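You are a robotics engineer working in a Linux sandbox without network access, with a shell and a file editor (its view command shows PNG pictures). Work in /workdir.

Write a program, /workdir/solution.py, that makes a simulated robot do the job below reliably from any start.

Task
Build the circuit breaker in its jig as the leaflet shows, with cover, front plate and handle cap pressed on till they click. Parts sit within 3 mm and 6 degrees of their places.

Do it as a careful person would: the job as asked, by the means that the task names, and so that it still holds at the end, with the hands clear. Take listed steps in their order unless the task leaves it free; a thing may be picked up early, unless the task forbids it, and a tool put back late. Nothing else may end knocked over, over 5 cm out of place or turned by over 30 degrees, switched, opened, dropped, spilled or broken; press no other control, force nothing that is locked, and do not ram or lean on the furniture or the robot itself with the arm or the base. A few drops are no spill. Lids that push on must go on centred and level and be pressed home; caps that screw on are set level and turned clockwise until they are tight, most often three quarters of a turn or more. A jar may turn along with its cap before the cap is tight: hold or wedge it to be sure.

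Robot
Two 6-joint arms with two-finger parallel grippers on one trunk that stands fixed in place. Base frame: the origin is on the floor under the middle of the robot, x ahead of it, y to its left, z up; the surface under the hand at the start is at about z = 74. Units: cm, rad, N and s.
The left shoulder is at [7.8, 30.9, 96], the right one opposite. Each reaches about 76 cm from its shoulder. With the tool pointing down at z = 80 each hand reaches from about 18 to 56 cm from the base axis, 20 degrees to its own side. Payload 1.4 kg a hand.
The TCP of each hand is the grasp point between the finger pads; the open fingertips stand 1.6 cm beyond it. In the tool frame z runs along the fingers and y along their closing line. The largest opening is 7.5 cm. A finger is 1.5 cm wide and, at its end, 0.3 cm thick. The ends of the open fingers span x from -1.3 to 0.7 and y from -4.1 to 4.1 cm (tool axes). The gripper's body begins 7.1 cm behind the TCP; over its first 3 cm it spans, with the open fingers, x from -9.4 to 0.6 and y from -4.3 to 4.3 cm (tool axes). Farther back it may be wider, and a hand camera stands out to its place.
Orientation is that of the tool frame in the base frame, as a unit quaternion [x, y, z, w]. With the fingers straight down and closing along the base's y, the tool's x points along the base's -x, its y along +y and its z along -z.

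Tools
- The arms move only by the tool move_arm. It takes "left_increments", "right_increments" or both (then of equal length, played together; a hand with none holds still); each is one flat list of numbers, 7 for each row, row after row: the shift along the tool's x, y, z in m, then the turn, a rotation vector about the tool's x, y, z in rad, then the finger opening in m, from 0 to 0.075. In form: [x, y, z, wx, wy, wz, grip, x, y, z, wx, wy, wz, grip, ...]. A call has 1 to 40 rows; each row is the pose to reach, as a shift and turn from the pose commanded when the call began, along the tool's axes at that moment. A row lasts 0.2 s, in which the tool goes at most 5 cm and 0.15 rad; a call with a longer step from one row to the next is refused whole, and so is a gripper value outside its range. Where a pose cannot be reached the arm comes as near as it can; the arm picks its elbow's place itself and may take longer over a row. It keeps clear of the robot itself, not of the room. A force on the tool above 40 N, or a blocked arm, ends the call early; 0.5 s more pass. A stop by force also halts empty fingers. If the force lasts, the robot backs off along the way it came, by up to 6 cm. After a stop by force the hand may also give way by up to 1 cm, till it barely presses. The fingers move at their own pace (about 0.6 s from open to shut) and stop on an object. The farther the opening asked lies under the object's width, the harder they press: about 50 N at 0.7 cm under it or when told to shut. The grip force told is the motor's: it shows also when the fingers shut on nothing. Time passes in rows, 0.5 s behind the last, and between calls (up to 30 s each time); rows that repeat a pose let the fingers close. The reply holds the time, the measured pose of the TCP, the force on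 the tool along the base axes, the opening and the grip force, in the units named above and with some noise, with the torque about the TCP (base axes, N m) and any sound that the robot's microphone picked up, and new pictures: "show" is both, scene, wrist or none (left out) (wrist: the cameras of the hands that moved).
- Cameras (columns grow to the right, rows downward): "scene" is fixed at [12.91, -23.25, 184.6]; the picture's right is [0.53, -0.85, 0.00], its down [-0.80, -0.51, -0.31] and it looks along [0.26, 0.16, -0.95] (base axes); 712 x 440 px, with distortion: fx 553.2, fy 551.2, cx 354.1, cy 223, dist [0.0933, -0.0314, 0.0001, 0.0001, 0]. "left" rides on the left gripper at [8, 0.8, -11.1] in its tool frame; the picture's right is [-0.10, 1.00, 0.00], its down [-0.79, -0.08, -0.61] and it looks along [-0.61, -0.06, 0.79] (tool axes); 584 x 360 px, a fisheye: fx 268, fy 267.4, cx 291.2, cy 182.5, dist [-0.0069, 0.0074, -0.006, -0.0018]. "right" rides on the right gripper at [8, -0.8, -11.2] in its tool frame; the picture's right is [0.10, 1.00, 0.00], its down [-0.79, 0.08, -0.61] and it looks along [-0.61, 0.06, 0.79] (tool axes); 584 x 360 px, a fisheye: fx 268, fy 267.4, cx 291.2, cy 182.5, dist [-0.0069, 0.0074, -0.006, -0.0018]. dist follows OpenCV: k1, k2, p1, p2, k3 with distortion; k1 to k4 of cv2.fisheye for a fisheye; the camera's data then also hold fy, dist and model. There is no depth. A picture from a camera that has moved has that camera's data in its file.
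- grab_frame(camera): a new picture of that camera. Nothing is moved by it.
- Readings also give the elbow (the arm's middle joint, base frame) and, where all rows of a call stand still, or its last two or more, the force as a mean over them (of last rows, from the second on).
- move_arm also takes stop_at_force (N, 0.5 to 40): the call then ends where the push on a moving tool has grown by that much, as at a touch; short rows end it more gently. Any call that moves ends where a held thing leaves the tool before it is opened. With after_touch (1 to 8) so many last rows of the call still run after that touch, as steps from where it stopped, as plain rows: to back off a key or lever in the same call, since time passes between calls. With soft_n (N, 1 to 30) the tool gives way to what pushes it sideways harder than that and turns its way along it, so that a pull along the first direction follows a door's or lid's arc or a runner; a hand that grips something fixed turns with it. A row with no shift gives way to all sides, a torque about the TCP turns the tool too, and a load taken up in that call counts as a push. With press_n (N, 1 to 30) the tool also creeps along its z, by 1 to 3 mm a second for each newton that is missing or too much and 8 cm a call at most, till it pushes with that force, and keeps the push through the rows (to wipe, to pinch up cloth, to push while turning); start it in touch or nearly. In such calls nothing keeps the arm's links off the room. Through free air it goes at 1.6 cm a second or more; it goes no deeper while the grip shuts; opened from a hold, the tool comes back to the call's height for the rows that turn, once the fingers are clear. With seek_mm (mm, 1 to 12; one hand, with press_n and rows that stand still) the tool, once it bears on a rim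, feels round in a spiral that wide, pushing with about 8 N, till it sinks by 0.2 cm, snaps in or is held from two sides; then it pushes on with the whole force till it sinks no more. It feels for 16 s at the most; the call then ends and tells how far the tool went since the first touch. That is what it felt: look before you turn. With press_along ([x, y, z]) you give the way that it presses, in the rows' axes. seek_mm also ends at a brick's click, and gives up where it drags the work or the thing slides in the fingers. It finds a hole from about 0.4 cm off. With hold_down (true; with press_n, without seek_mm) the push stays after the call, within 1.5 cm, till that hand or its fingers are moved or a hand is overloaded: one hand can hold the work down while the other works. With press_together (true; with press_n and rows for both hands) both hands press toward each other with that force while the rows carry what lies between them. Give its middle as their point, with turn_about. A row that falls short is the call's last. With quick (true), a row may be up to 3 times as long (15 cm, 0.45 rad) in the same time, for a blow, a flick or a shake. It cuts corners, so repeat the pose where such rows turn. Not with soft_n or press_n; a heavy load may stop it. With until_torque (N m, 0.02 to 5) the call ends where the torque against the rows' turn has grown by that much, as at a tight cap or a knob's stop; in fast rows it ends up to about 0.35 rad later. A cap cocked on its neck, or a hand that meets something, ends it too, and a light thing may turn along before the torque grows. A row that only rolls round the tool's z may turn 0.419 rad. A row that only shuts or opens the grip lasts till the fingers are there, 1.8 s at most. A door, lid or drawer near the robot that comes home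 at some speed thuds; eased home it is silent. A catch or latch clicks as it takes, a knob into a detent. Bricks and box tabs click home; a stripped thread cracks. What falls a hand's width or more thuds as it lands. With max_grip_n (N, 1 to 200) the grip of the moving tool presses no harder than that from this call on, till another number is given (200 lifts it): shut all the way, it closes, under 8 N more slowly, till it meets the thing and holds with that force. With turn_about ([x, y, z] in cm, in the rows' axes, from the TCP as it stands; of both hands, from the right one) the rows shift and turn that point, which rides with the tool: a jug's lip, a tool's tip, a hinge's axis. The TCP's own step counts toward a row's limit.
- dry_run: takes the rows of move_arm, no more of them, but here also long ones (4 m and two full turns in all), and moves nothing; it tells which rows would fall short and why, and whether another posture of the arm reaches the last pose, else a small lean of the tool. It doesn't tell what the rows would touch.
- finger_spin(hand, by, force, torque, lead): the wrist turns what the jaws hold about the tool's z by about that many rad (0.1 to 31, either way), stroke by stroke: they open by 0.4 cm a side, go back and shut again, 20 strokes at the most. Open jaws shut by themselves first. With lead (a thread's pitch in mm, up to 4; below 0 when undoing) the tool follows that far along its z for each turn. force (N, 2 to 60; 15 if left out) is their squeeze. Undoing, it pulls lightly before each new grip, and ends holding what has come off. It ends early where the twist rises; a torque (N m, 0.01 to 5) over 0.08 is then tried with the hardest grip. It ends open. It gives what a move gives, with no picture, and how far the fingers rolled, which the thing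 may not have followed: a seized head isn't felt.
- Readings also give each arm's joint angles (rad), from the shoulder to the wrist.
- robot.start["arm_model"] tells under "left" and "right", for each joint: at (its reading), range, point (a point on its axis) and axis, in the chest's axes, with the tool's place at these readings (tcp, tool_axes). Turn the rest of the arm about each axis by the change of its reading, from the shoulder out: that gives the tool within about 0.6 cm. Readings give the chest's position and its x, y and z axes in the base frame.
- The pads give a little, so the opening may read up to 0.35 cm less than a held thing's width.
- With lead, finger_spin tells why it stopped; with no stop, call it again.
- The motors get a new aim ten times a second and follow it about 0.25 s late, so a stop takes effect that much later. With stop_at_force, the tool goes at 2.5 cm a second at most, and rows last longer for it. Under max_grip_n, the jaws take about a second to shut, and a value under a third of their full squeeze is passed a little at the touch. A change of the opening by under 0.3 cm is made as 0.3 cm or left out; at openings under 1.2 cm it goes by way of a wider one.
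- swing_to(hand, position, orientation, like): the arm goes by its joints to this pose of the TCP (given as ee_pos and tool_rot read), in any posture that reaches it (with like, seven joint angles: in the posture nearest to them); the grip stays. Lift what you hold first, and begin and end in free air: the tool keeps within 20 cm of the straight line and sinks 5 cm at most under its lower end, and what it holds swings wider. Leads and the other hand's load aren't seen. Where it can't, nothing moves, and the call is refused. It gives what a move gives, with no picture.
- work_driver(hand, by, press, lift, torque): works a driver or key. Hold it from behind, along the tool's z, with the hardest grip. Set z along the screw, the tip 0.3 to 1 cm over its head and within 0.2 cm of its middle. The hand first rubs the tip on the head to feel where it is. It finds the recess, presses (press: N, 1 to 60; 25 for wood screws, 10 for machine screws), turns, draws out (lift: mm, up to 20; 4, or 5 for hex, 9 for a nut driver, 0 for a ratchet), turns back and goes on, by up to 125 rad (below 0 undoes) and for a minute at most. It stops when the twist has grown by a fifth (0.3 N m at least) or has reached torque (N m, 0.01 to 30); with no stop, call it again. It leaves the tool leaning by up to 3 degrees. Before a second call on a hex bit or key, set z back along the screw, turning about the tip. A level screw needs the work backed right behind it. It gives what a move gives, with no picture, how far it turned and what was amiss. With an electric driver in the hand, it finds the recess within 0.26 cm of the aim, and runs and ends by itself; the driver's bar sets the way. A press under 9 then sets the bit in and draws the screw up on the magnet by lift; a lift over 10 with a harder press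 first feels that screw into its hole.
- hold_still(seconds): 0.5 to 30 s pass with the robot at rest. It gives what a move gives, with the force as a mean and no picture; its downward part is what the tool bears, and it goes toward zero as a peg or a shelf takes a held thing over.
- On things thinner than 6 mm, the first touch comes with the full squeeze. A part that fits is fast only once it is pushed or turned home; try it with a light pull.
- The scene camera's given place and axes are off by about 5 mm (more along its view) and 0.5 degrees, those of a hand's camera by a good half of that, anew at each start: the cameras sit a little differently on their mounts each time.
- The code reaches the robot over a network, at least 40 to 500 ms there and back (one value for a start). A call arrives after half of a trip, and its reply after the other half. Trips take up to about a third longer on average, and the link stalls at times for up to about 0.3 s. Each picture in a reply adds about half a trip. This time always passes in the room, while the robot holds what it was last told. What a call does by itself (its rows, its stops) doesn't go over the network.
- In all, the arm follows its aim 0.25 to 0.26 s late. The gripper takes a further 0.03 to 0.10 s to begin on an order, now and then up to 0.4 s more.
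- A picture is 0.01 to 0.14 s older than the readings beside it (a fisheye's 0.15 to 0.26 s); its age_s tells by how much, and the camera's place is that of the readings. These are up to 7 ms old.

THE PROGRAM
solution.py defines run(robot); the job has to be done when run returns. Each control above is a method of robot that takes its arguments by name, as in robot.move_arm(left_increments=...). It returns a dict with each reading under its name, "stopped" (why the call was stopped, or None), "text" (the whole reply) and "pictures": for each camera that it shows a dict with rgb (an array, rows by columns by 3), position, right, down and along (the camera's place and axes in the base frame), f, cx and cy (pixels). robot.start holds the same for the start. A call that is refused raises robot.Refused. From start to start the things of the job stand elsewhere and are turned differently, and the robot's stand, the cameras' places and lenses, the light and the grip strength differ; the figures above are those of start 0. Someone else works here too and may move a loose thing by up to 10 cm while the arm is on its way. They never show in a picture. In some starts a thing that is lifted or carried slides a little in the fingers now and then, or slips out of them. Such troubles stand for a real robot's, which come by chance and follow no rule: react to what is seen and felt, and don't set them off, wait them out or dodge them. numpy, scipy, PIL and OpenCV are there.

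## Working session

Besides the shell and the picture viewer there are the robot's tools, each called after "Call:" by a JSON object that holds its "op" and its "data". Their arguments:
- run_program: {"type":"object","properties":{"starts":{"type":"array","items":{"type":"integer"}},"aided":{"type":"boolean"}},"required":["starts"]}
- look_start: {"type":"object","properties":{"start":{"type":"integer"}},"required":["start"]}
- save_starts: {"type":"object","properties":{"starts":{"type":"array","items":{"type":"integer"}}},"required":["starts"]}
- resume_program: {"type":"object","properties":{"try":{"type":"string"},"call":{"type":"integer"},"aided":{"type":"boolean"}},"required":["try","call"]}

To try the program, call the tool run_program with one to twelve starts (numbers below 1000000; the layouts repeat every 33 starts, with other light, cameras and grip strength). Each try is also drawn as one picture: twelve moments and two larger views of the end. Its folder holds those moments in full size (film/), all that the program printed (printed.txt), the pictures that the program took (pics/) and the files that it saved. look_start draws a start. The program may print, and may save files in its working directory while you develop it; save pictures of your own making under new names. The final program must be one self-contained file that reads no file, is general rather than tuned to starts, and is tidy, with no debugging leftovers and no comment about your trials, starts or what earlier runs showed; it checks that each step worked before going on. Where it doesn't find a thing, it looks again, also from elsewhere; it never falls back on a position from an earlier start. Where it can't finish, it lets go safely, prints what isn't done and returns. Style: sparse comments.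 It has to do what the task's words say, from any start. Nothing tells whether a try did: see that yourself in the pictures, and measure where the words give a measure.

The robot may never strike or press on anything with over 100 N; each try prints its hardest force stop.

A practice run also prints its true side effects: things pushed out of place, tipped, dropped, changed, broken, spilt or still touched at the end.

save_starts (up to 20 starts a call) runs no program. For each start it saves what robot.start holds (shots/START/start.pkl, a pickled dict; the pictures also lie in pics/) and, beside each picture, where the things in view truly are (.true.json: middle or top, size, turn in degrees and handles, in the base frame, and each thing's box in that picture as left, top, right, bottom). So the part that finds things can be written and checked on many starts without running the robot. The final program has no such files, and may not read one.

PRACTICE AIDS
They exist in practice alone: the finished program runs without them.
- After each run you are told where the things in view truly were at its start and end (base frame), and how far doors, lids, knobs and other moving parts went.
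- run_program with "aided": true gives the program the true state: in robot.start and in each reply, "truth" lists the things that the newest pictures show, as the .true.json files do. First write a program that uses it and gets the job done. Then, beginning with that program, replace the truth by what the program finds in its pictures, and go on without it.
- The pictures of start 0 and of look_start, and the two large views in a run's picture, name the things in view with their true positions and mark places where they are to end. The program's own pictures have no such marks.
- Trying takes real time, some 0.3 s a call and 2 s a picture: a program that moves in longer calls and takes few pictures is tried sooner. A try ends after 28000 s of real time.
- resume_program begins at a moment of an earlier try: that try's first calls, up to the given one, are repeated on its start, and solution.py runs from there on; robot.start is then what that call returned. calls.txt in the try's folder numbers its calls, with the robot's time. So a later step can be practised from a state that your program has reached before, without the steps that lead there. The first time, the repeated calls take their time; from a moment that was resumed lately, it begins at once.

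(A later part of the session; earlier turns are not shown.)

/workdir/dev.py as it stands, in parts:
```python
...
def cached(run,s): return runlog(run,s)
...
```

```bash
cd /workdir && cat src/l_work.py; cat dev.py devlog.py ed.py
```

```text
# ---------------------------------------------------------------- taking and putting down

def stand_off(world, plan):
    arm, tool, relief = plan.arm, plan.thing.place @ plan.grasp, world.relief()
    arm.grip = plan.opening
    top = shifted(tool, EZ * (relief.headroom(arm, tool) + 0.7))
    for back in (3, 1.5, 0):
        way = np.array([shifted(top, -tool[:3, 2] * s) for s in np.linspace(0, back, 4)])
        if arm.room(way).min() > 0 and relief.air(arm, way).min() > 0.5:
            break
    return way[-1]


def grab(world, plan):
    arm, thing = plan.arm, plan.thing
    tool, high = thing.place @ plan.grasp, np.inf
    for allowed in (0.3, 0.35, 0.5, 0.6):
        arm.stroke(tool, world.relief().headroom(arm, tool))
        off = untwist(inv(tool) @ arm.tool)
        say('   at', off[:3], np.degrees(off[3:]), arm.force)
        before, high = high, arm.tool[2, 3] - tool[2, 3]
        down = high < max(0.7, before - 0.25) and norm(arm.learn(0.7, 0.7)) < allowed
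        if down or high > max(0.7, before - 0.25):
            break
    if not down:
        raise Trouble('the fingers do not get down round the %s' % thing.kind.name, thing.middle)
    if plan.grasps is PINCHES:
        arm.lower(shifted(tool, -EZ), 1)
    arm.set_grip(0)
    say('   grip %.2f of %.2f' % (arm.opening, plan.width))
    if not max(plan.width - 0.4, plan.width / 3) < arm.opening < plan.span + 0.3:
        arm.release(plan.opening)
        raise Trouble('the fingers missed the %s' % thing.kind.name, thing.middle)
    world.things.remove(thing)
    arm.held = Held(world, arm, thing, inv(plan.shut @ twist(untwist(inv(tool) @ arm.tool) * (1, 0, 1, 0, 1, 0))))


def fetch(world, plan, wary):
    arm, thing = plan.arm, plan.thing
    near = stand_off(world, plan)
    world.travel(arm, shifted(near, EZ * 2), plan.opening)
    arm.rehearse(near)
    view = arm.picture()
    confirm(world, view, thing)
    if wary and intruder(world, view, (thing.place @ plan.grasp)[:3, 3], 7, thing):
        raise Trouble('something stands next to the %s' % thing.kind.name, thing.middle)
    grab(world, plan)


def hand_over(world, plan):
    """Each hand comes in from its own side; the one that gives keeps still till the other has hold."""
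    giver, onward, taker = plan.arm, plan.onward, plan.onward.arm
    offered, away = plan.goal @ inv(giver.held.place), EY * 8 * np.sign(giver.chain.base[1])
    waiting = shifted(plan.goal @ onward.grasp, EZ * 6 - away)
    world.travel(giver, shifted(offered, away))
    world.drive(taker, waiting, onward.opening)
    giver.slide(offered)
    onward.thing = Thing(BARRIER, giver.tool @ giver.held.place)
    world.things.append(onward.thing)
    try:
        near = stand_off(world, onward)
        taker.slide(near)
        taker.rehearse(near)
        grab(world, onward)
    except Trouble as trouble:
        world.things.remove(onward.thing)
        taker.slide(shifted(taker.tool, EZ * 3))
        taker.slide(waiting)
        raise Trouble(str(trouble))
    giver.release(giver.opening + 1.6)
    giver.slide(giver.tool @ pose(EZ * -5), 1.5)
    giver.slide(shifted(giver.tool, away))


def let_go(world, arm, place, host=None):
    """Opens the fingers as wide as there is room for and takes the hand up. Gives the part and the pose that it was let go at."""
    held, relief = arm.held, world.relief()
    arm.relax()
    tool = arm.tool
    least = min(relief.gap(tool, held.width + 0.4), 0.35) - 0.05
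    spreads = list(itertools.takewhile(lambda s: relief.gap(tool, held.width + s + 0.4) > least, np.arange(0.3, 2, 0.2)))
    world.things.append(Thing(held.kind, place, host, True))
    arm.release(held.width + max(spreads + [0.6]))
    arm.slide(shifted(arm.tool, EZ * (world.relief().headroom(arm, arm.tool) + 1)), 1.2)
    return world.things[-1], tool


def put_down(world, arm, goal, wary):
    held, kind = arm.held, arm.held.kind
    tool = goal @ inv(held.place)
    near = shifted(tool, EZ * (world.relief().headroom(arm, tool) + 2.5))
    world.travel(arm, shifted(near, EZ * 2))
    arm.rehearse(near)
    view = arm.picture()
    held.slid(world, view)
    middle = apply(goal, kind.shape.centre)
    if wary and intruder(world, view, middle, kind.shape.radius + 3):
        raise Trouble('the spot for the %s is not free' % kind.name, middle)
    tool = goal @ inv(held.place)
    if arm.room(tool) < -0.1 or world.relief().gap(tool, held.width) < -0.3:
        tool = shifted(near, -EZ * (apply(near @ held.place, kind.shape.points)[:, 2].min() - TABLE))
    arm.stroke(shifted(tool, -EZ * 0.6), near[2, 3] - tool[2, 3] - 1)
    place, rest = arm.tool @ held.place, kind.rests[rest_of(kind, goal)]
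    say('   down', (place - goal)[:3, 3], arm.force)
    if arm.tool[2, 3] > tool[2, 3] + 0.7:
        raise Trouble('the spot for the %s is not free' % kind.name, middle)
    level = turn(EZ, heading(place @ inv(rest))) @ rest
    let_go(world, arm, shifted(level, (apply(place, kind.balance) - apply(level, kind.balance)) * (1, 1, 0) + EZ * TABLE))


def set_aside(world, arm):
    """Puts what the hand holds on a free spot of the table."""
    kind, relief = arm.held.kind, world.relief()
    rest = kind.rests[rest_of(kind, arm.tool @ arm.held.place)]
    goals = np.array([shifted(turn(EZ, a), spot) @ pose(-apply(rest, kind.shape.centre) * (1, 1, 0)) @ rest
                      for spot in free_spots(world, kind, relief) for a in range(0, 360, 15)])
    tools = goals @ inv(arm.held.place)
    cost = strain(arm, tools, 4) + np.linalg.norm(tools[:, :3, 3] - arm.tool[:3, 3], axis=1) / 30 + DICE.random(len(tools))
    put_down(world, arm, goals[np.argmin(cost + 9 * np.maximum(0.2 - relief.gap(tools, arm.opening + 1.5), 0))], False)


# ---------------------------------------------------------------- fitting a part in

class Doubt:
    """How far a part may truly be from where it is believed to be, narrowed down by where it comes to rest."""

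    SPOTS = np.array(list(itertools.product(np.arange(-0.48, 0.5, 0.04), repeat=2)))

    def __init__(self, sight, vague):
        self.errors = (DICE.standard_t(4, (3000, 3)) * 0.05 + DICE.standard_t(3, (3000, 1)) * 0.1 * sight) * vague
        self.short, self.weights = 0.4 * DICE.random(3000) ** 4, np.ones(3000)

    def passing(self, xy, play, blur):
        off = np.abs(xy[..., None, :] + self.errors[:, :2])
        return 0.9 / (1 + np.exp(np.minimum((off - play) / blur, 30))).prod(-1)

    def aim(self, gates):
        return self.SPOTS[np.argmax(self.passing(self.SPOTS, gates[:, 1:].min(0), 0.03) @ self.weights)]

    def through(self, rest, gates, lowest, highest):
        """Takes in where the part came to rest; gives the chance that it has passed these guides."""
        z, free, held_up = rest[2] + self.errors[:, 2], 1, 0.003
        for level, *play in gates:
            passes = self.passing(rest[:2], play, 0.02)
            held_up, free = held_up + free * (1 - passes) * np.exp(-0.5 * ((z - level) / 0.1) ** 2), free * passes
        down = free * np.exp(-0.5 * ((z - np.clip(z, lowest, highest + self.short)) / 0.1) ** 2)
        self.weights, chance = self.weights * (held_up + down), self.weights @ down
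        return chance / self.weights.sum()


def peck(arm, seat, top, levels):
    """Lowers the held part over its seat from level to level, till it is held up. Gives where it has got to."""
    for k, z in enumerate(levels):
        tool = shifted(seat @ inv(arm.held.place), EZ * z)
        if k:
            arm.lower(tool, levels[k - 1] - z)
        else:
            arm.stroke(tool, top - z)
            arm.learn(0.3)
        off = untwist(inv(seat) @ arm.tool @ arm.held.place)
        say('   peck', off[:3], np.degrees(off[3:]), '%.2f' % z, arm.force, arm.clicked)
        if off[2] > z + 0.5:
            break
    return off[:3]


def feel_in(world, plan):
    """Brings the held part down into its seat, a little aside each time that it comes to rest on a rim."""
    arm, held, kind, relief = plan.arm, plan.arm.held, plan.thing.kind, world.relief()
    seat, doubt, arm.clicked = world.jig.place @ plan.goal, None, False
    top = max(relief.headroom(arm, seat @ inv(held.place)), kind.gates[0, 0] + 0.6)
    near = shifted(seat @ inv(held.place), EZ * (top + 0.3))
    world.travel(arm, shifted(near, EZ * 2))
    arm.rehearse(near)
    for attempt in range(24):
        if attempt % 3 == 1 or not doubt:
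            view = arm.picture()
            seen = find_seat(world, view, kind, plan.goal)
            seat = seat @ twist(untwist(inv(seat) @ seen) / 2) if doubt else seen
            side = kind is BARRIER and side_view(world, arm, plan.goal)
            slid = measure_barrier(world, arm, side, plan.goal, seat) if side else held.slid(world, view)
            if slid or not doubt:
                doubt = Doubt(view.tool[:3, :3] @ held.sight @ seen[:3, :3], held.vague)
            tool = world.jig.place @ plan.goal @ inv(held.place)
            drop = max(0.1 - relief.holding(tool, held.width), 0)
            if drop > kind.drop + 0.3 or arm.room(tool) < -0.1:
                raise Trouble('the %s sits badly in the fingers' % kind.name)
            floor = drop - 0.3 if drop > 0.3 else -0.9
            gates = kind.gates[kind.gates[:, 0] > min(floor + 0.25, kind.gates[0, 0] - 0.01)]
        aim = doubt.aim(gates)
        rest = peck(arm, seat @ pose((*aim, 0)), top, sorted({max(z - 0.9, floor) for z in (*gates[:, 0], 0)}, reverse=True))
        chance = doubt.through(rest + (*aim, 0), gates, -9 if drop else 0, max(drop, 0.3 * kind.clicks))
        say('   aim', aim, 'through %.2f drop %.2f' % (chance, drop))
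        if chance > max(0.9 - 0.1 * attempt, 0.5) or arm.clicked and kind.clicks:
            return
    raise Trouble('the %s does not go in' % kind.name)


def push(world, arm, tool, width, forces):
    """Presses with the fingertips on the top of a part, over where they held it."""
    opening, back = arm.grip, arm.tool
    arm.set_grip(width - 1.1)
    arm.stroke(shifted(tool, -EZ * (world.relief().gap(tool, arm.grip) + 0.4)), 2.4)
    arm.press(apply(arm.tool, (0.1, 0, 1.6)), forces)
    arm.slide(back, 1.2)
    arm.set_grip(opening)


def insert(world, plan):
    arm, kind = plan.arm, plan.thing.kind
    for again in (True, True, False):
        feel_in(world, plan)
        if kind.clicks and not arm.clicked:
            arm.press(apply(arm.tool @ arm.held.place, kind.shape.centre), FIRM)
        say('   end', untwist(inv(world.jig.place @ plan.goal) @ arm.tool @ arm.held.place)[:3])
        thing, tool = let_go(world, arm, plan.goal, world.jig)
        for _ in range(2):
            if arm.clicked if kind.clicks else sits(world, arm, thing):
                if kind.clicks: shows_seated(world, arm.picture(), thing)
                return
            say('   DOES NOT SIT')
            push(world, arm, tool, plan.width, FIRM if kind.clicks else (8,))
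        if arm.clicked and kind.clicks or sits(world, arm, thing):
            break
        if again:
            thing.local, thing.host = thing.place, None
            plan.thing, plan.opening = thing, arm.grip
            plan.grasp = plan.shut = inv(thing.place) @ tool
            grab(world, plan)
    else:
        world.doubts.append('the %s may not sit right' % kind.name)
    if kind.clicks and not arm.clicked:
        world.doubts.append('the %s was not heard to click' % kind.name)


def empty_hands(world):
    for arm in world.arms:
        if arm.held:
            set_aside(world, arm)


def next_move(world, kind, seat):
    things = [t for t in world.all(kind) if t.host is not world.jig]
    if not things:
        look_everywhere(world)
        raise Trouble('no %s is to be seen' % kind.name)
    for thing in things:
        if not thing.sure:
            examine(world, thing)
    return plan_move(world, things, seat)


def carry_out(world, plan, wary):
    """Does what is left to do of a plan."""
    if not any(arm.held for arm in world.arms):
        fetch(world, plan, wary)
    if plan.onward and plan.arm.held:
        hand_over(world, plan)
    plan = plan.onward or plan
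    if plan.drop is None:
        put_down(world, plan.arm, plan.goal, wary)
    else:
        insert(world, plan)
        if plan.thing.kind in ORDER[:ORDER.index(COVER)]:
            check_neighbours(world, plan.arm)


def install(world, kind, seat):
    """Brings a part of this kind to its seat, by way of other spots on the table where need be."""
    troubles, spot, plan = 0, None, None
    for _ in range(16):
        try:
            if spot is not None:
                look_again(world, spot)
                spot = None
            if world.occupant(kind, seat):
                return
            mark(world, (kind.name, troubles))
            if kind is not BARRIER or not any(arm.held for arm in world.arms):
                plan = None
                empty_hands(world)
                world.solve(1)
                plan = next_move(world, kind, seat)
            say(kind.name, seat[:3, 3], describe(world, plan))
            carry_out(world, plan, troubles < 2)
        except Trouble as trouble:
            say('TROUBLE', trouble)
            troubles, spot = troubles + 1, trouble.spot
            if troubles > 6:
                raise
            if plan:
                plan.shun()
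    raise Trouble('the %s cannot be brought to its place' % kind.name)


def clear_away(world):
    for _ in range(4):
        try:
            empty_hands(world)
            for arm in world.arms:
                world.park(arm)
            return
        except Trouble as trouble:
            print('While clearing away:', trouble)


def open_steps(world):
    return [(kind, seat) for kind in ORDER for seat in kind.seats if not world.all(JIG) or not world.occupant(kind, seat)]


def run(robot):
    world = World(robot)
    try:
        take_stock(world)
        while open_steps(world):
            install(world, *open_steps(world)[0])
    except Trouble as trouble:
        print('Stopped: %s. Not fitted: %s.' % (trouble, ', '.join(kind.name for kind, _ in open_steps(world))))
    clear_away(world)
    if world.doubts:
        print('Not sure: %s.' % '; '.join(world.doubts))
    elif not open_steps(world):
        print('The circuit breaker is built.')
import pickle,sys,os,glob,json,time
for f in sorted(glob.glob('/workdir/src/*.py')): exec(compile(open(f).read(),f,'exec'))
exec(compile(open('/workdir/devlog.py').read(),'devlog.py','exec'));LOUD=True
np.set_printoptions(precision=2,suppress=True,linewidth=170)
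def load(run): return pickle.load(open(glob.glob(f'/workdir/runs/{run:03d}_*/log.pkl')[0],'rb'))
def pic(l): return list(l['pictures'].values())[0]
def start(i): return pickle.load(open(f'/workdir/shots/{i}/start.pkl','rb'))
def save(name,im): cv2.imwrite(f'/workdir/v/{name}.png',np.clip(im,0,255).astype(np.uint8)[...,::-1])
def grid(ims,n):
    ims=list(ims)
    while len(ims)%n: ims.append(np.zeros_like(ims[0]))
    return np.vstack([np.hstack(ims[k:k+n]) for k in range(0,len(ims),n)])
def overlay(view,things,ks=None,c=None,w=160,size=460,gamma=.75,text='',reach=2):
    ks=range(len(things)) if ks is None else ks
    if c is None: c=view.pixels(apply(things[ks[0]][1],things[ks[0]][0].centre))[0]
    s=size/w;o=np.array(c)-w/2
    M=np.array([[s,0,-o[0]*s],[0,s,-o[1]*s]])
    im=cv2.warpAffine(view.rgb,M,(size,size),flags=cv2.INTER_CUBIC)
    im=np.ascontiguousarray((np.clip(im/255,0,1)**gamma*255).astype(np.uint8))
    for k in ks:
        if not len(things[k][0].marks): continue
        ol=Outline(view,things,k);off,wt,_=ol.measure(things[k][1],reach)
        uv=(view.pixels(apply(things[k][1],ol.marks))-o)*s
        for u,f,ww in zip(uv,off,wt):
            cv2.circle(im,(int(u[0]*16),int(u[1]*16)),16,(255,0,255) if ww==0 or abs(f)>1 else (0,255,255),-1,cv2.LINE_AA,4)
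    cv2.putText(im,str(text),(3,14),0,.5,(255,255,0),1)
    return im
def plot(series,w=320,h=240,title='',line=True):
    im=np.full((h,w,3),255,np.uint8);X=np.concatenate([np.asarray(s[0],float) for s in series]);Y=np.concatenate([np.asarray(s[1],float) for s in series])
    x0,x1,y0,y1=X.min(),X.max()+1e-9,Y.min(),Y.max()+1e-9
    f=lambda x,y:(int(35+(x-x0)/(x1-x0)*(w-45)),int(h-20-(y-y0)/(y1-y0)*(h-40)))
    if y0<0<y1: cv2.line(im,f(x0,0),f(x1,0),(190,190,190))
    if x0<0<x1: cv2.line(im,f(0,y0),f(0,y1),(190,190,190))
    for (x,y),c in zip(series,[(0,0,220),(220,0,0),(0,150,0),(200,120,0),(150,0,150),(0,0,0)]*5):
        p=[f(a,b) for a,b in zip(x,y)]
        for a,b in zip(p,p[1:]):
            if line: cv2.line(im,a,b,tuple((k+400)//3 for k in c),1,cv2.LINE_AA)
        for a in p: cv2.circle(im,a,2,c,-1)
    for t,p in ((f'{y1:.3g}',(0,22)),(f'{y0:.3g}',(0,h-20)),(f'{x0:.3g}',(30,h-4)),(f'{x1:.3g}',(w-40,h-4)),(title,(60,12))): cv2.putText(im,t,p,0,.4,(0,0,0))
    return im
def runlog(run,s=None):
    f=glob.glob(f'/workdir/runs/{run:03d}_start{s if s is not None else "*"}')[0]
    if not os.path.exists(f+'/log.stream'): return pickle.load(open(f+'/log.pkl','rb'))
    d=dict(log=[],states={},marks={})
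    for what,k,x in records(f+'/log.stream'):
        if what=='start': d['start']=x
        elif what=='log': d['log'].append(x)
        else: d[what][k]=x
    return d
class Replay:
    class Refused(Exception): pass
    def __init__(s,d): s.start=d['start'];s.log=d['log'];s.n=0
    def __getattr__(s,name):
        def call(**kw):
            if s.n>=len(s.log): raise SystemExit('log ends')
            n,k,r=s.log[s.n];s.n+=1
            assert n==name,(s.n,n,name)
            return r
        return call
def truth(s):
    T={}
    for c in ('scene','left','right'):
        j=json.load(open(f'/workdir/shots/{s%33}/pics/000_{c}.true.json'));j=j if isinstance(j,list) else j.get('things',j)
        for t in j: T[(t['name'],tuple(t['centre']))]=t
    return list(T.values())
def surveyed(f,fn=None):
    d=pickle.load(open(f+'/log.pkl','rb'));G=[r for n,k,r in d['log'] if n=='grab_frame']
    class R:
        start=d['start']
        def grab_frame(s,camera): return G.pop(0)
    w=World(R());w.look=lambda arm,*a:[arm.picture()] if G and arm.side in G[0]['pictures'] else []
    return w,(fn or survey)(w)
class Resume(Replay):
    def __init__(s,d,n): Replay.__init__(s,d);s.n=n
def at(run,s,n):
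    """world as of the last mark at or before call n, with a replaying robot"""
    d=runlog(run,s);m=max(k for k in d['marks'] if k<=n);r=Resume(d,m);w=thaw(World(r),d['marks'][m][1]);return w,r,d['marks'][m][0]

@functools.lru_cache(3)
def cached(run,s): return runlog(run,s)
def state(run,s,n):
    """world after call n was worked on, and the last picture up to then"""
    d=cached(run,s);w=thaw(World(Resume(d,0)),pickle.loads(d['states'][min(n,max(d['states']))]))
    m=max(i for i in range(n) if d['log'][i][0]=='grab_frame');v=thaw(World(Resume(d,m)),pickle.loads(d['states'][m]))
    side=d['log'][m][1]['camera'];view=[a for a in v.arms if a.side==side][0].picture()
    arm=[a for a in w.arms if a.side==side][0];view.arm=arm;view.held=arm.held if view.held else None;o=w.other(arm);view.beside=[(hand(round(o.opening,1)),o.tool)]
    return w,view
def drawn(w,view,things,c=None,width=200,size=460,text=''):
    sh=w.scene(view,things);mine=[(t.kind.shape,view.tool@shifted(t.local,-t.bias) if isinstance(t,Held) else t.place) for t in things]
    return overlay(view,mine+sh,range(len(things)),c,width,size,text=text)
def commands(run,s):
    """per move: (n, side, joint commands of the rows, q before, q after, force)"""
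    d=cached(run,s);st=d['start'];out=[];C={h:Chain(st,h) for h in('left','right')}
    rd=lambda r,h:pose(r[h+'_ee_pos'],Rotation.from_quat(r[h+'_tool_rot']).as_matrix())
    T={h:rd(st,h) for h in C};Q={h:C[h].inverse(T[h]) for h in C}
    for n,(name,kw,r) in enumerate(d['log']):
        if name!='move_arm': continue
        h='left' if 'left_increments' in kw else 'right';R=np.reshape(kw[h+'_increments'],(-1,7))
        P=np.array([T[h]]+[T[h]@pose(x[:3]*100,rot(x[3:6])) for x in R]);q=C[h].inverse(rd(r,h))
        out.append((n+1,h,C[h].inverse(P),Q[h],q,np.array(r[h+'_wrist_force'])));Q[h]=q
        T[h]=rd(r,h) if r['stopped'] or 'out of reach' in r['text'] else P[-1]
    return out
import re
def pecks(run,s):
    """(n, kind, seat, off(6), z commanded, force, last of its round)"""
    out=[];L=open('/workdir/runs/%03d_start%d/say.txt'%(run,s)).read().split('\n');K={k.name:k for k in ORDER}
    for i,l in enumerate(L):
        m=re.match(r'\d+ ([a-z ]+) \[([^\]]*)\] \w+ \[',l)
        if m and m[1] in K: kind=K[m[1]];p=np.array(m[2].split(),float);seat=min(kind.seats,key=lambda t:norm(t[:3,3]-p))
        if ' peck ' in l:
            v=[np.array(x.split(),float) for x in re.findall(r'\[([^\]]*)\]',l)]
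            out.append((int(l.split()[0]),kind,seat,np.r_[v[1],np.radians(v[2])],float(re.search(r'\] (-?[\d.]+) \[',l)[1]),v[3],' peck ' not in L[i+1]))
    return out
def world_at(run,s,n):
    d=cached(run,s);w=thaw(World(Resume(d,0)),pickle.loads(d['states'][min(n,max(d['states']))]))
    if w.inland is None and w.all(JIG): w.inland=np.maximum(GROUND[...,0]-w.jig.middle[0]+20,0)
    return w
def sidepic(run,s,n,width=150,size=460):
    w,v=state(run,s,n);a=w.other(v.arm)
    if a.held: sh=[(BARRIER.shape,a.tool@a.held.place)]
    else: sh=[(BARRIER.shape,w.things[-1].place)];w.things.pop()
    return overlay(v,sh+w.scene(v),[0],None,width,size,text='%d:%d'%(s,n))
def raw(run,s,a,b):
    d=cached(run,s)
    for n,h,Q,q0,q,f in commands(run,s):
        if a<=n<=b:
            r=d['log'][n-1][2];C=Chain(d['start'],h);t=r['text']
            print(n,h[0],len(Q)-1,'q',q,'room %.2f'%C.room(Q).min(),'miss',(C.forward(q)-C.forward(Q[-1]))[:3,3],'F',f,r[h+'_opening'],r['stopped'] or '',t[t.find('out of reach')-30:][:150] if 'out of reach' in t else '',r.get('heard') or '')
def pmap(f,xs):
    from concurrent.futures import ProcessPoolExecutor
    with ProcessPoolExecutor(2,mp_context=multiprocessing.get_context('spawn'),max_tasks_per_child=1) as p: return list(p.map(f,xs))


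import pickle, time, traceback, sys, os
np.set_printoptions(precision=2,suppress=True,linewidth=170)
LINES=[];WORLDS=[]
_init=World.__init__
def _new(w,r): _init(w,r);WORLDS.append(w)
World.__init__=_new
def say(*a):
    line='%d '%(TAP.n if 'TAP' in globals() else 0)+' '.join(map(str,a))
    if 'TAP' in globals(): TAP.said.write(line+'\n');TAP.said.flush()
    if globals().get('LOUD') or 'TAP' in globals() and a[0] in('TROUBLE','   DOES NOT SIT'): print(line)
def describe(w,p):
    g=p.grasp;a=p.thing.place@g;b=(w.all(JIG)[0].place@p.goal if p.drop is not None else p.goal)@g
    return '%s %s %s%s%.0f/%.0f%s=%.1f'%(p.thing.kind.name[:4],p.thing.middle[:2].round(),p.arm.side[0].upper(),'xy'[int(abs(g[1,1])>.5)],tilt(a@DOWN),tilt(b@DOWN),'>%s'%p.goal[:2,3].round() if p.drop is None else 'd%.1f'%p.drop if p.drop>0 else '',p.cost)+(' then '+describe(w,p.onward) if p.onward else '')
class Tap:
    def __init__(s, robot):
        s.r=robot;s.start=robot.start;s.Refused=robot.Refused;s.n=s.pictures=0;s.f=open('log.stream','wb');s.said=open('say.txt','w')
    def put(s,*x): pickle.dump(x,s.f);s.f.flush()
    def __getattr__(s, name):
        def call(**kw):
            if WORLDS: s.put('states',s.n,pickle.dumps(freeze(WORLDS[-1],True)))
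            r=getattr(s.r,name)(**kw);s.put('log',s.n,(name,kw,dict(r)));s.n+=1;s.pictures+=name=='grab_frame';return r
        return call
def records(f):
    with open(f,'rb') as h:
        while True:
            try: yield pickle.load(h)
            except (EOFError,pickle.UnpicklingError): return
def freeze(w,light=False):
    things=list({id(t):t for t in w.things+[s.thing for s in w.sightings]+[t.host for t in w.things if t.host]}.values())
    ix=lambda t:[id(x) for x in things].index(id(t))
    return dict(things=[(t.kind.name,t.local.copy(),ix(t.host) if t.host else None,t in w.things,{k:v for k,v in vars(t).items() if k not in('kind','local','host')}) for t in things],
        arms=[{k:(v if k!='held' or not v else (v.kind.name,{k:x for k,x in vars(v).items() if k not in('kind','look','mask')})) for k,v in vars(a).items() if k not in('robot','chain','latest')} for a in w.arms],
        sightings=[(w.arms.index(s.arm),ix(s.thing),{k:v for k,v in vars(s).items() if k not in('arm','thing')}) for s in w.sightings if not light],
        more={k:v for k,v in vars(w).items() if k not in('arms','things','sightings') and not(light and k=='inland')})
def thaw(w,d):
    K={k.name:k for k in globals().values() if isinstance(k,Kind) and k is not FULL_RACK}
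    T=[Thing(K[n],l) for n,l,*_ in d['things']]
    for t,(_,_,h,_,m) in zip(T,d['things']): t.host=None if h is None else T[h];vars(t).update(m)
    w.things=[t for t,x in zip(T,d['things']) if x[3]];w.sightings=[]
    for a,v in zip(w.arms,d['arms']):
        vars(a).update(v)
        if 'command' not in v: a.command=a.chain.forward(a.q+a.lag)
        if a.held: n,m=a.held;a.held=Held.__new__(Held);vars(a.held).update(m);a.held.kind=K[n]
    for a,t,v in d['sightings']:
        s=Sighting.__new__(Sighting);vars(s).update(v);s.arm,s.thing=w.arms[a],T[t];w.sightings.append(s)
    vars(w).update(d['more'])
    if w.inland is not None: w.inland=w.inland.astype(np.float32)
    elif w.all(JIG): w.inland=np.maximum(GROUND[...,0]-w.jig.middle[0]+20,0)
    return w
def mark(w,tag):
    say('MARK',*tag)
    if 'TAP' in globals():
        d=freeze(w);d['more']['inland']=d['more']['inland'].astype(np.float16);TAP.put('marks',TAP.n,(tag,d))
if 'run' in globals():
  _run=run
  def run(robot):
    global TAP
    import resource
    TAP=Tap(robot);t0=time.time();c0=time.process_time()
    if robot.start.get('time_s',9)>1:
        for line in open('/workdir/resume.txt'):
            f,n=line.split();n=int(n)
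        print('resumed',f,n)
        if os.path.exists('/workdir/runs/%s/log.stream'%f): R=records('/workdir/runs/%s/log.stream'%f)
        else:
            d=pickle.load(open('/workdir/runs/%s/log.pkl'%f,'rb'));R=[('start',0,d['start'])]+[('log',k,x) for k,x in enumerate(d['log'])]+[('marks',k,x) for k,x in d['marks'].items()];del d
        for what,k,x in R:
            if k<n or what=='marks' and k==n: TAP.put(what,k,x)
            if what=='start': TAP.start=x
            if what=='marks' and k==n: frozen=x[1]
        del R;TAP.n=n
        globals()['take_stock']=lambda w:thaw(w,frozen)
    else: TAP.put('start',0,dict(robot.start))
    try: _run(TAP)
    except Exception: traceback.print_exc(limit=-3,file=sys.stdout)
    print('calls',TAP.n,'pictures',TAP.pictures,'real',round(time.time()-t0),'cpu',round(time.process_time()-c0),'MB',resource.getrusage(resource.RUSAGE_SELF).ru_maxrss//1024)
def sub(f,a,b,n=1):
    f='/workdir/'+(f if '.' in f else __import__('glob').glob('/workdir/src/%s_*.py'%f)[0][9:])
    s=open(f).read();assert a in s,(f,a);open(f,'w').write(s.replace(a,b) if n==0 else s.replace(a,b,n))
def between(f,a,b,new):
    f='/workdir/'+(f if '.' in f else __import__('glob').glob('/workdir/src/%s_*.py'%f)[0][9:])
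    s=open(f).read();i=s.index(a);j=s.index(b,i+1) if b else len(s);open(f,'w').write(s[:i]+new+s[j:])
```

```bash
cd /workdir && grep -n "WEDGED" runs/020_start*/say.txt runs/019_start*/say.txt | head -30; ls runs/020_start6; ./py <<'E'
import dev;dev.LOUD=False
import re
for s in (14,):
    d=cached(20,s)
    for n,(name,kw,r) in enumerate(d['log']):
        if 'out of reach' in r.get('text',''):
            t=r['text'];k=[x for x in kw if 'incr' in x][0]
            print(n+1,len(kw[k])//7,t[:400].replace('\n',' | '));print()
E
```

```text
runs/020_start6/say.txt:45:72    WEDGED 2.22 3.19
calls.txt
film
film.png
log.stream
pics
printed.txt
say.txt
solution.py
239 13 time_s: 566.4 | left_ee_pos: [21.25, 55.97, 98.31] | left_tool_rot: [-0.496, 0.868, -0.017, 0.02] | left_wrist_force: [-0.2, -0.3, 0.1] | left_moment: [-0.02, 0.06, 0.05] | left_opening: 4.78 | left_finger_force: 0.0 | left_joint angles: [-1.063, 0.265, 0.0, 1.51, 1.351, 1.522, -0.023] | left_elbow: [10.29, 37.79, 121.49] | right_ee_pos: [52.47, -48.76, 82.73] | right_tool_rot: [-0.64, 0.731, 0.141, 0.191] | right_wris
```

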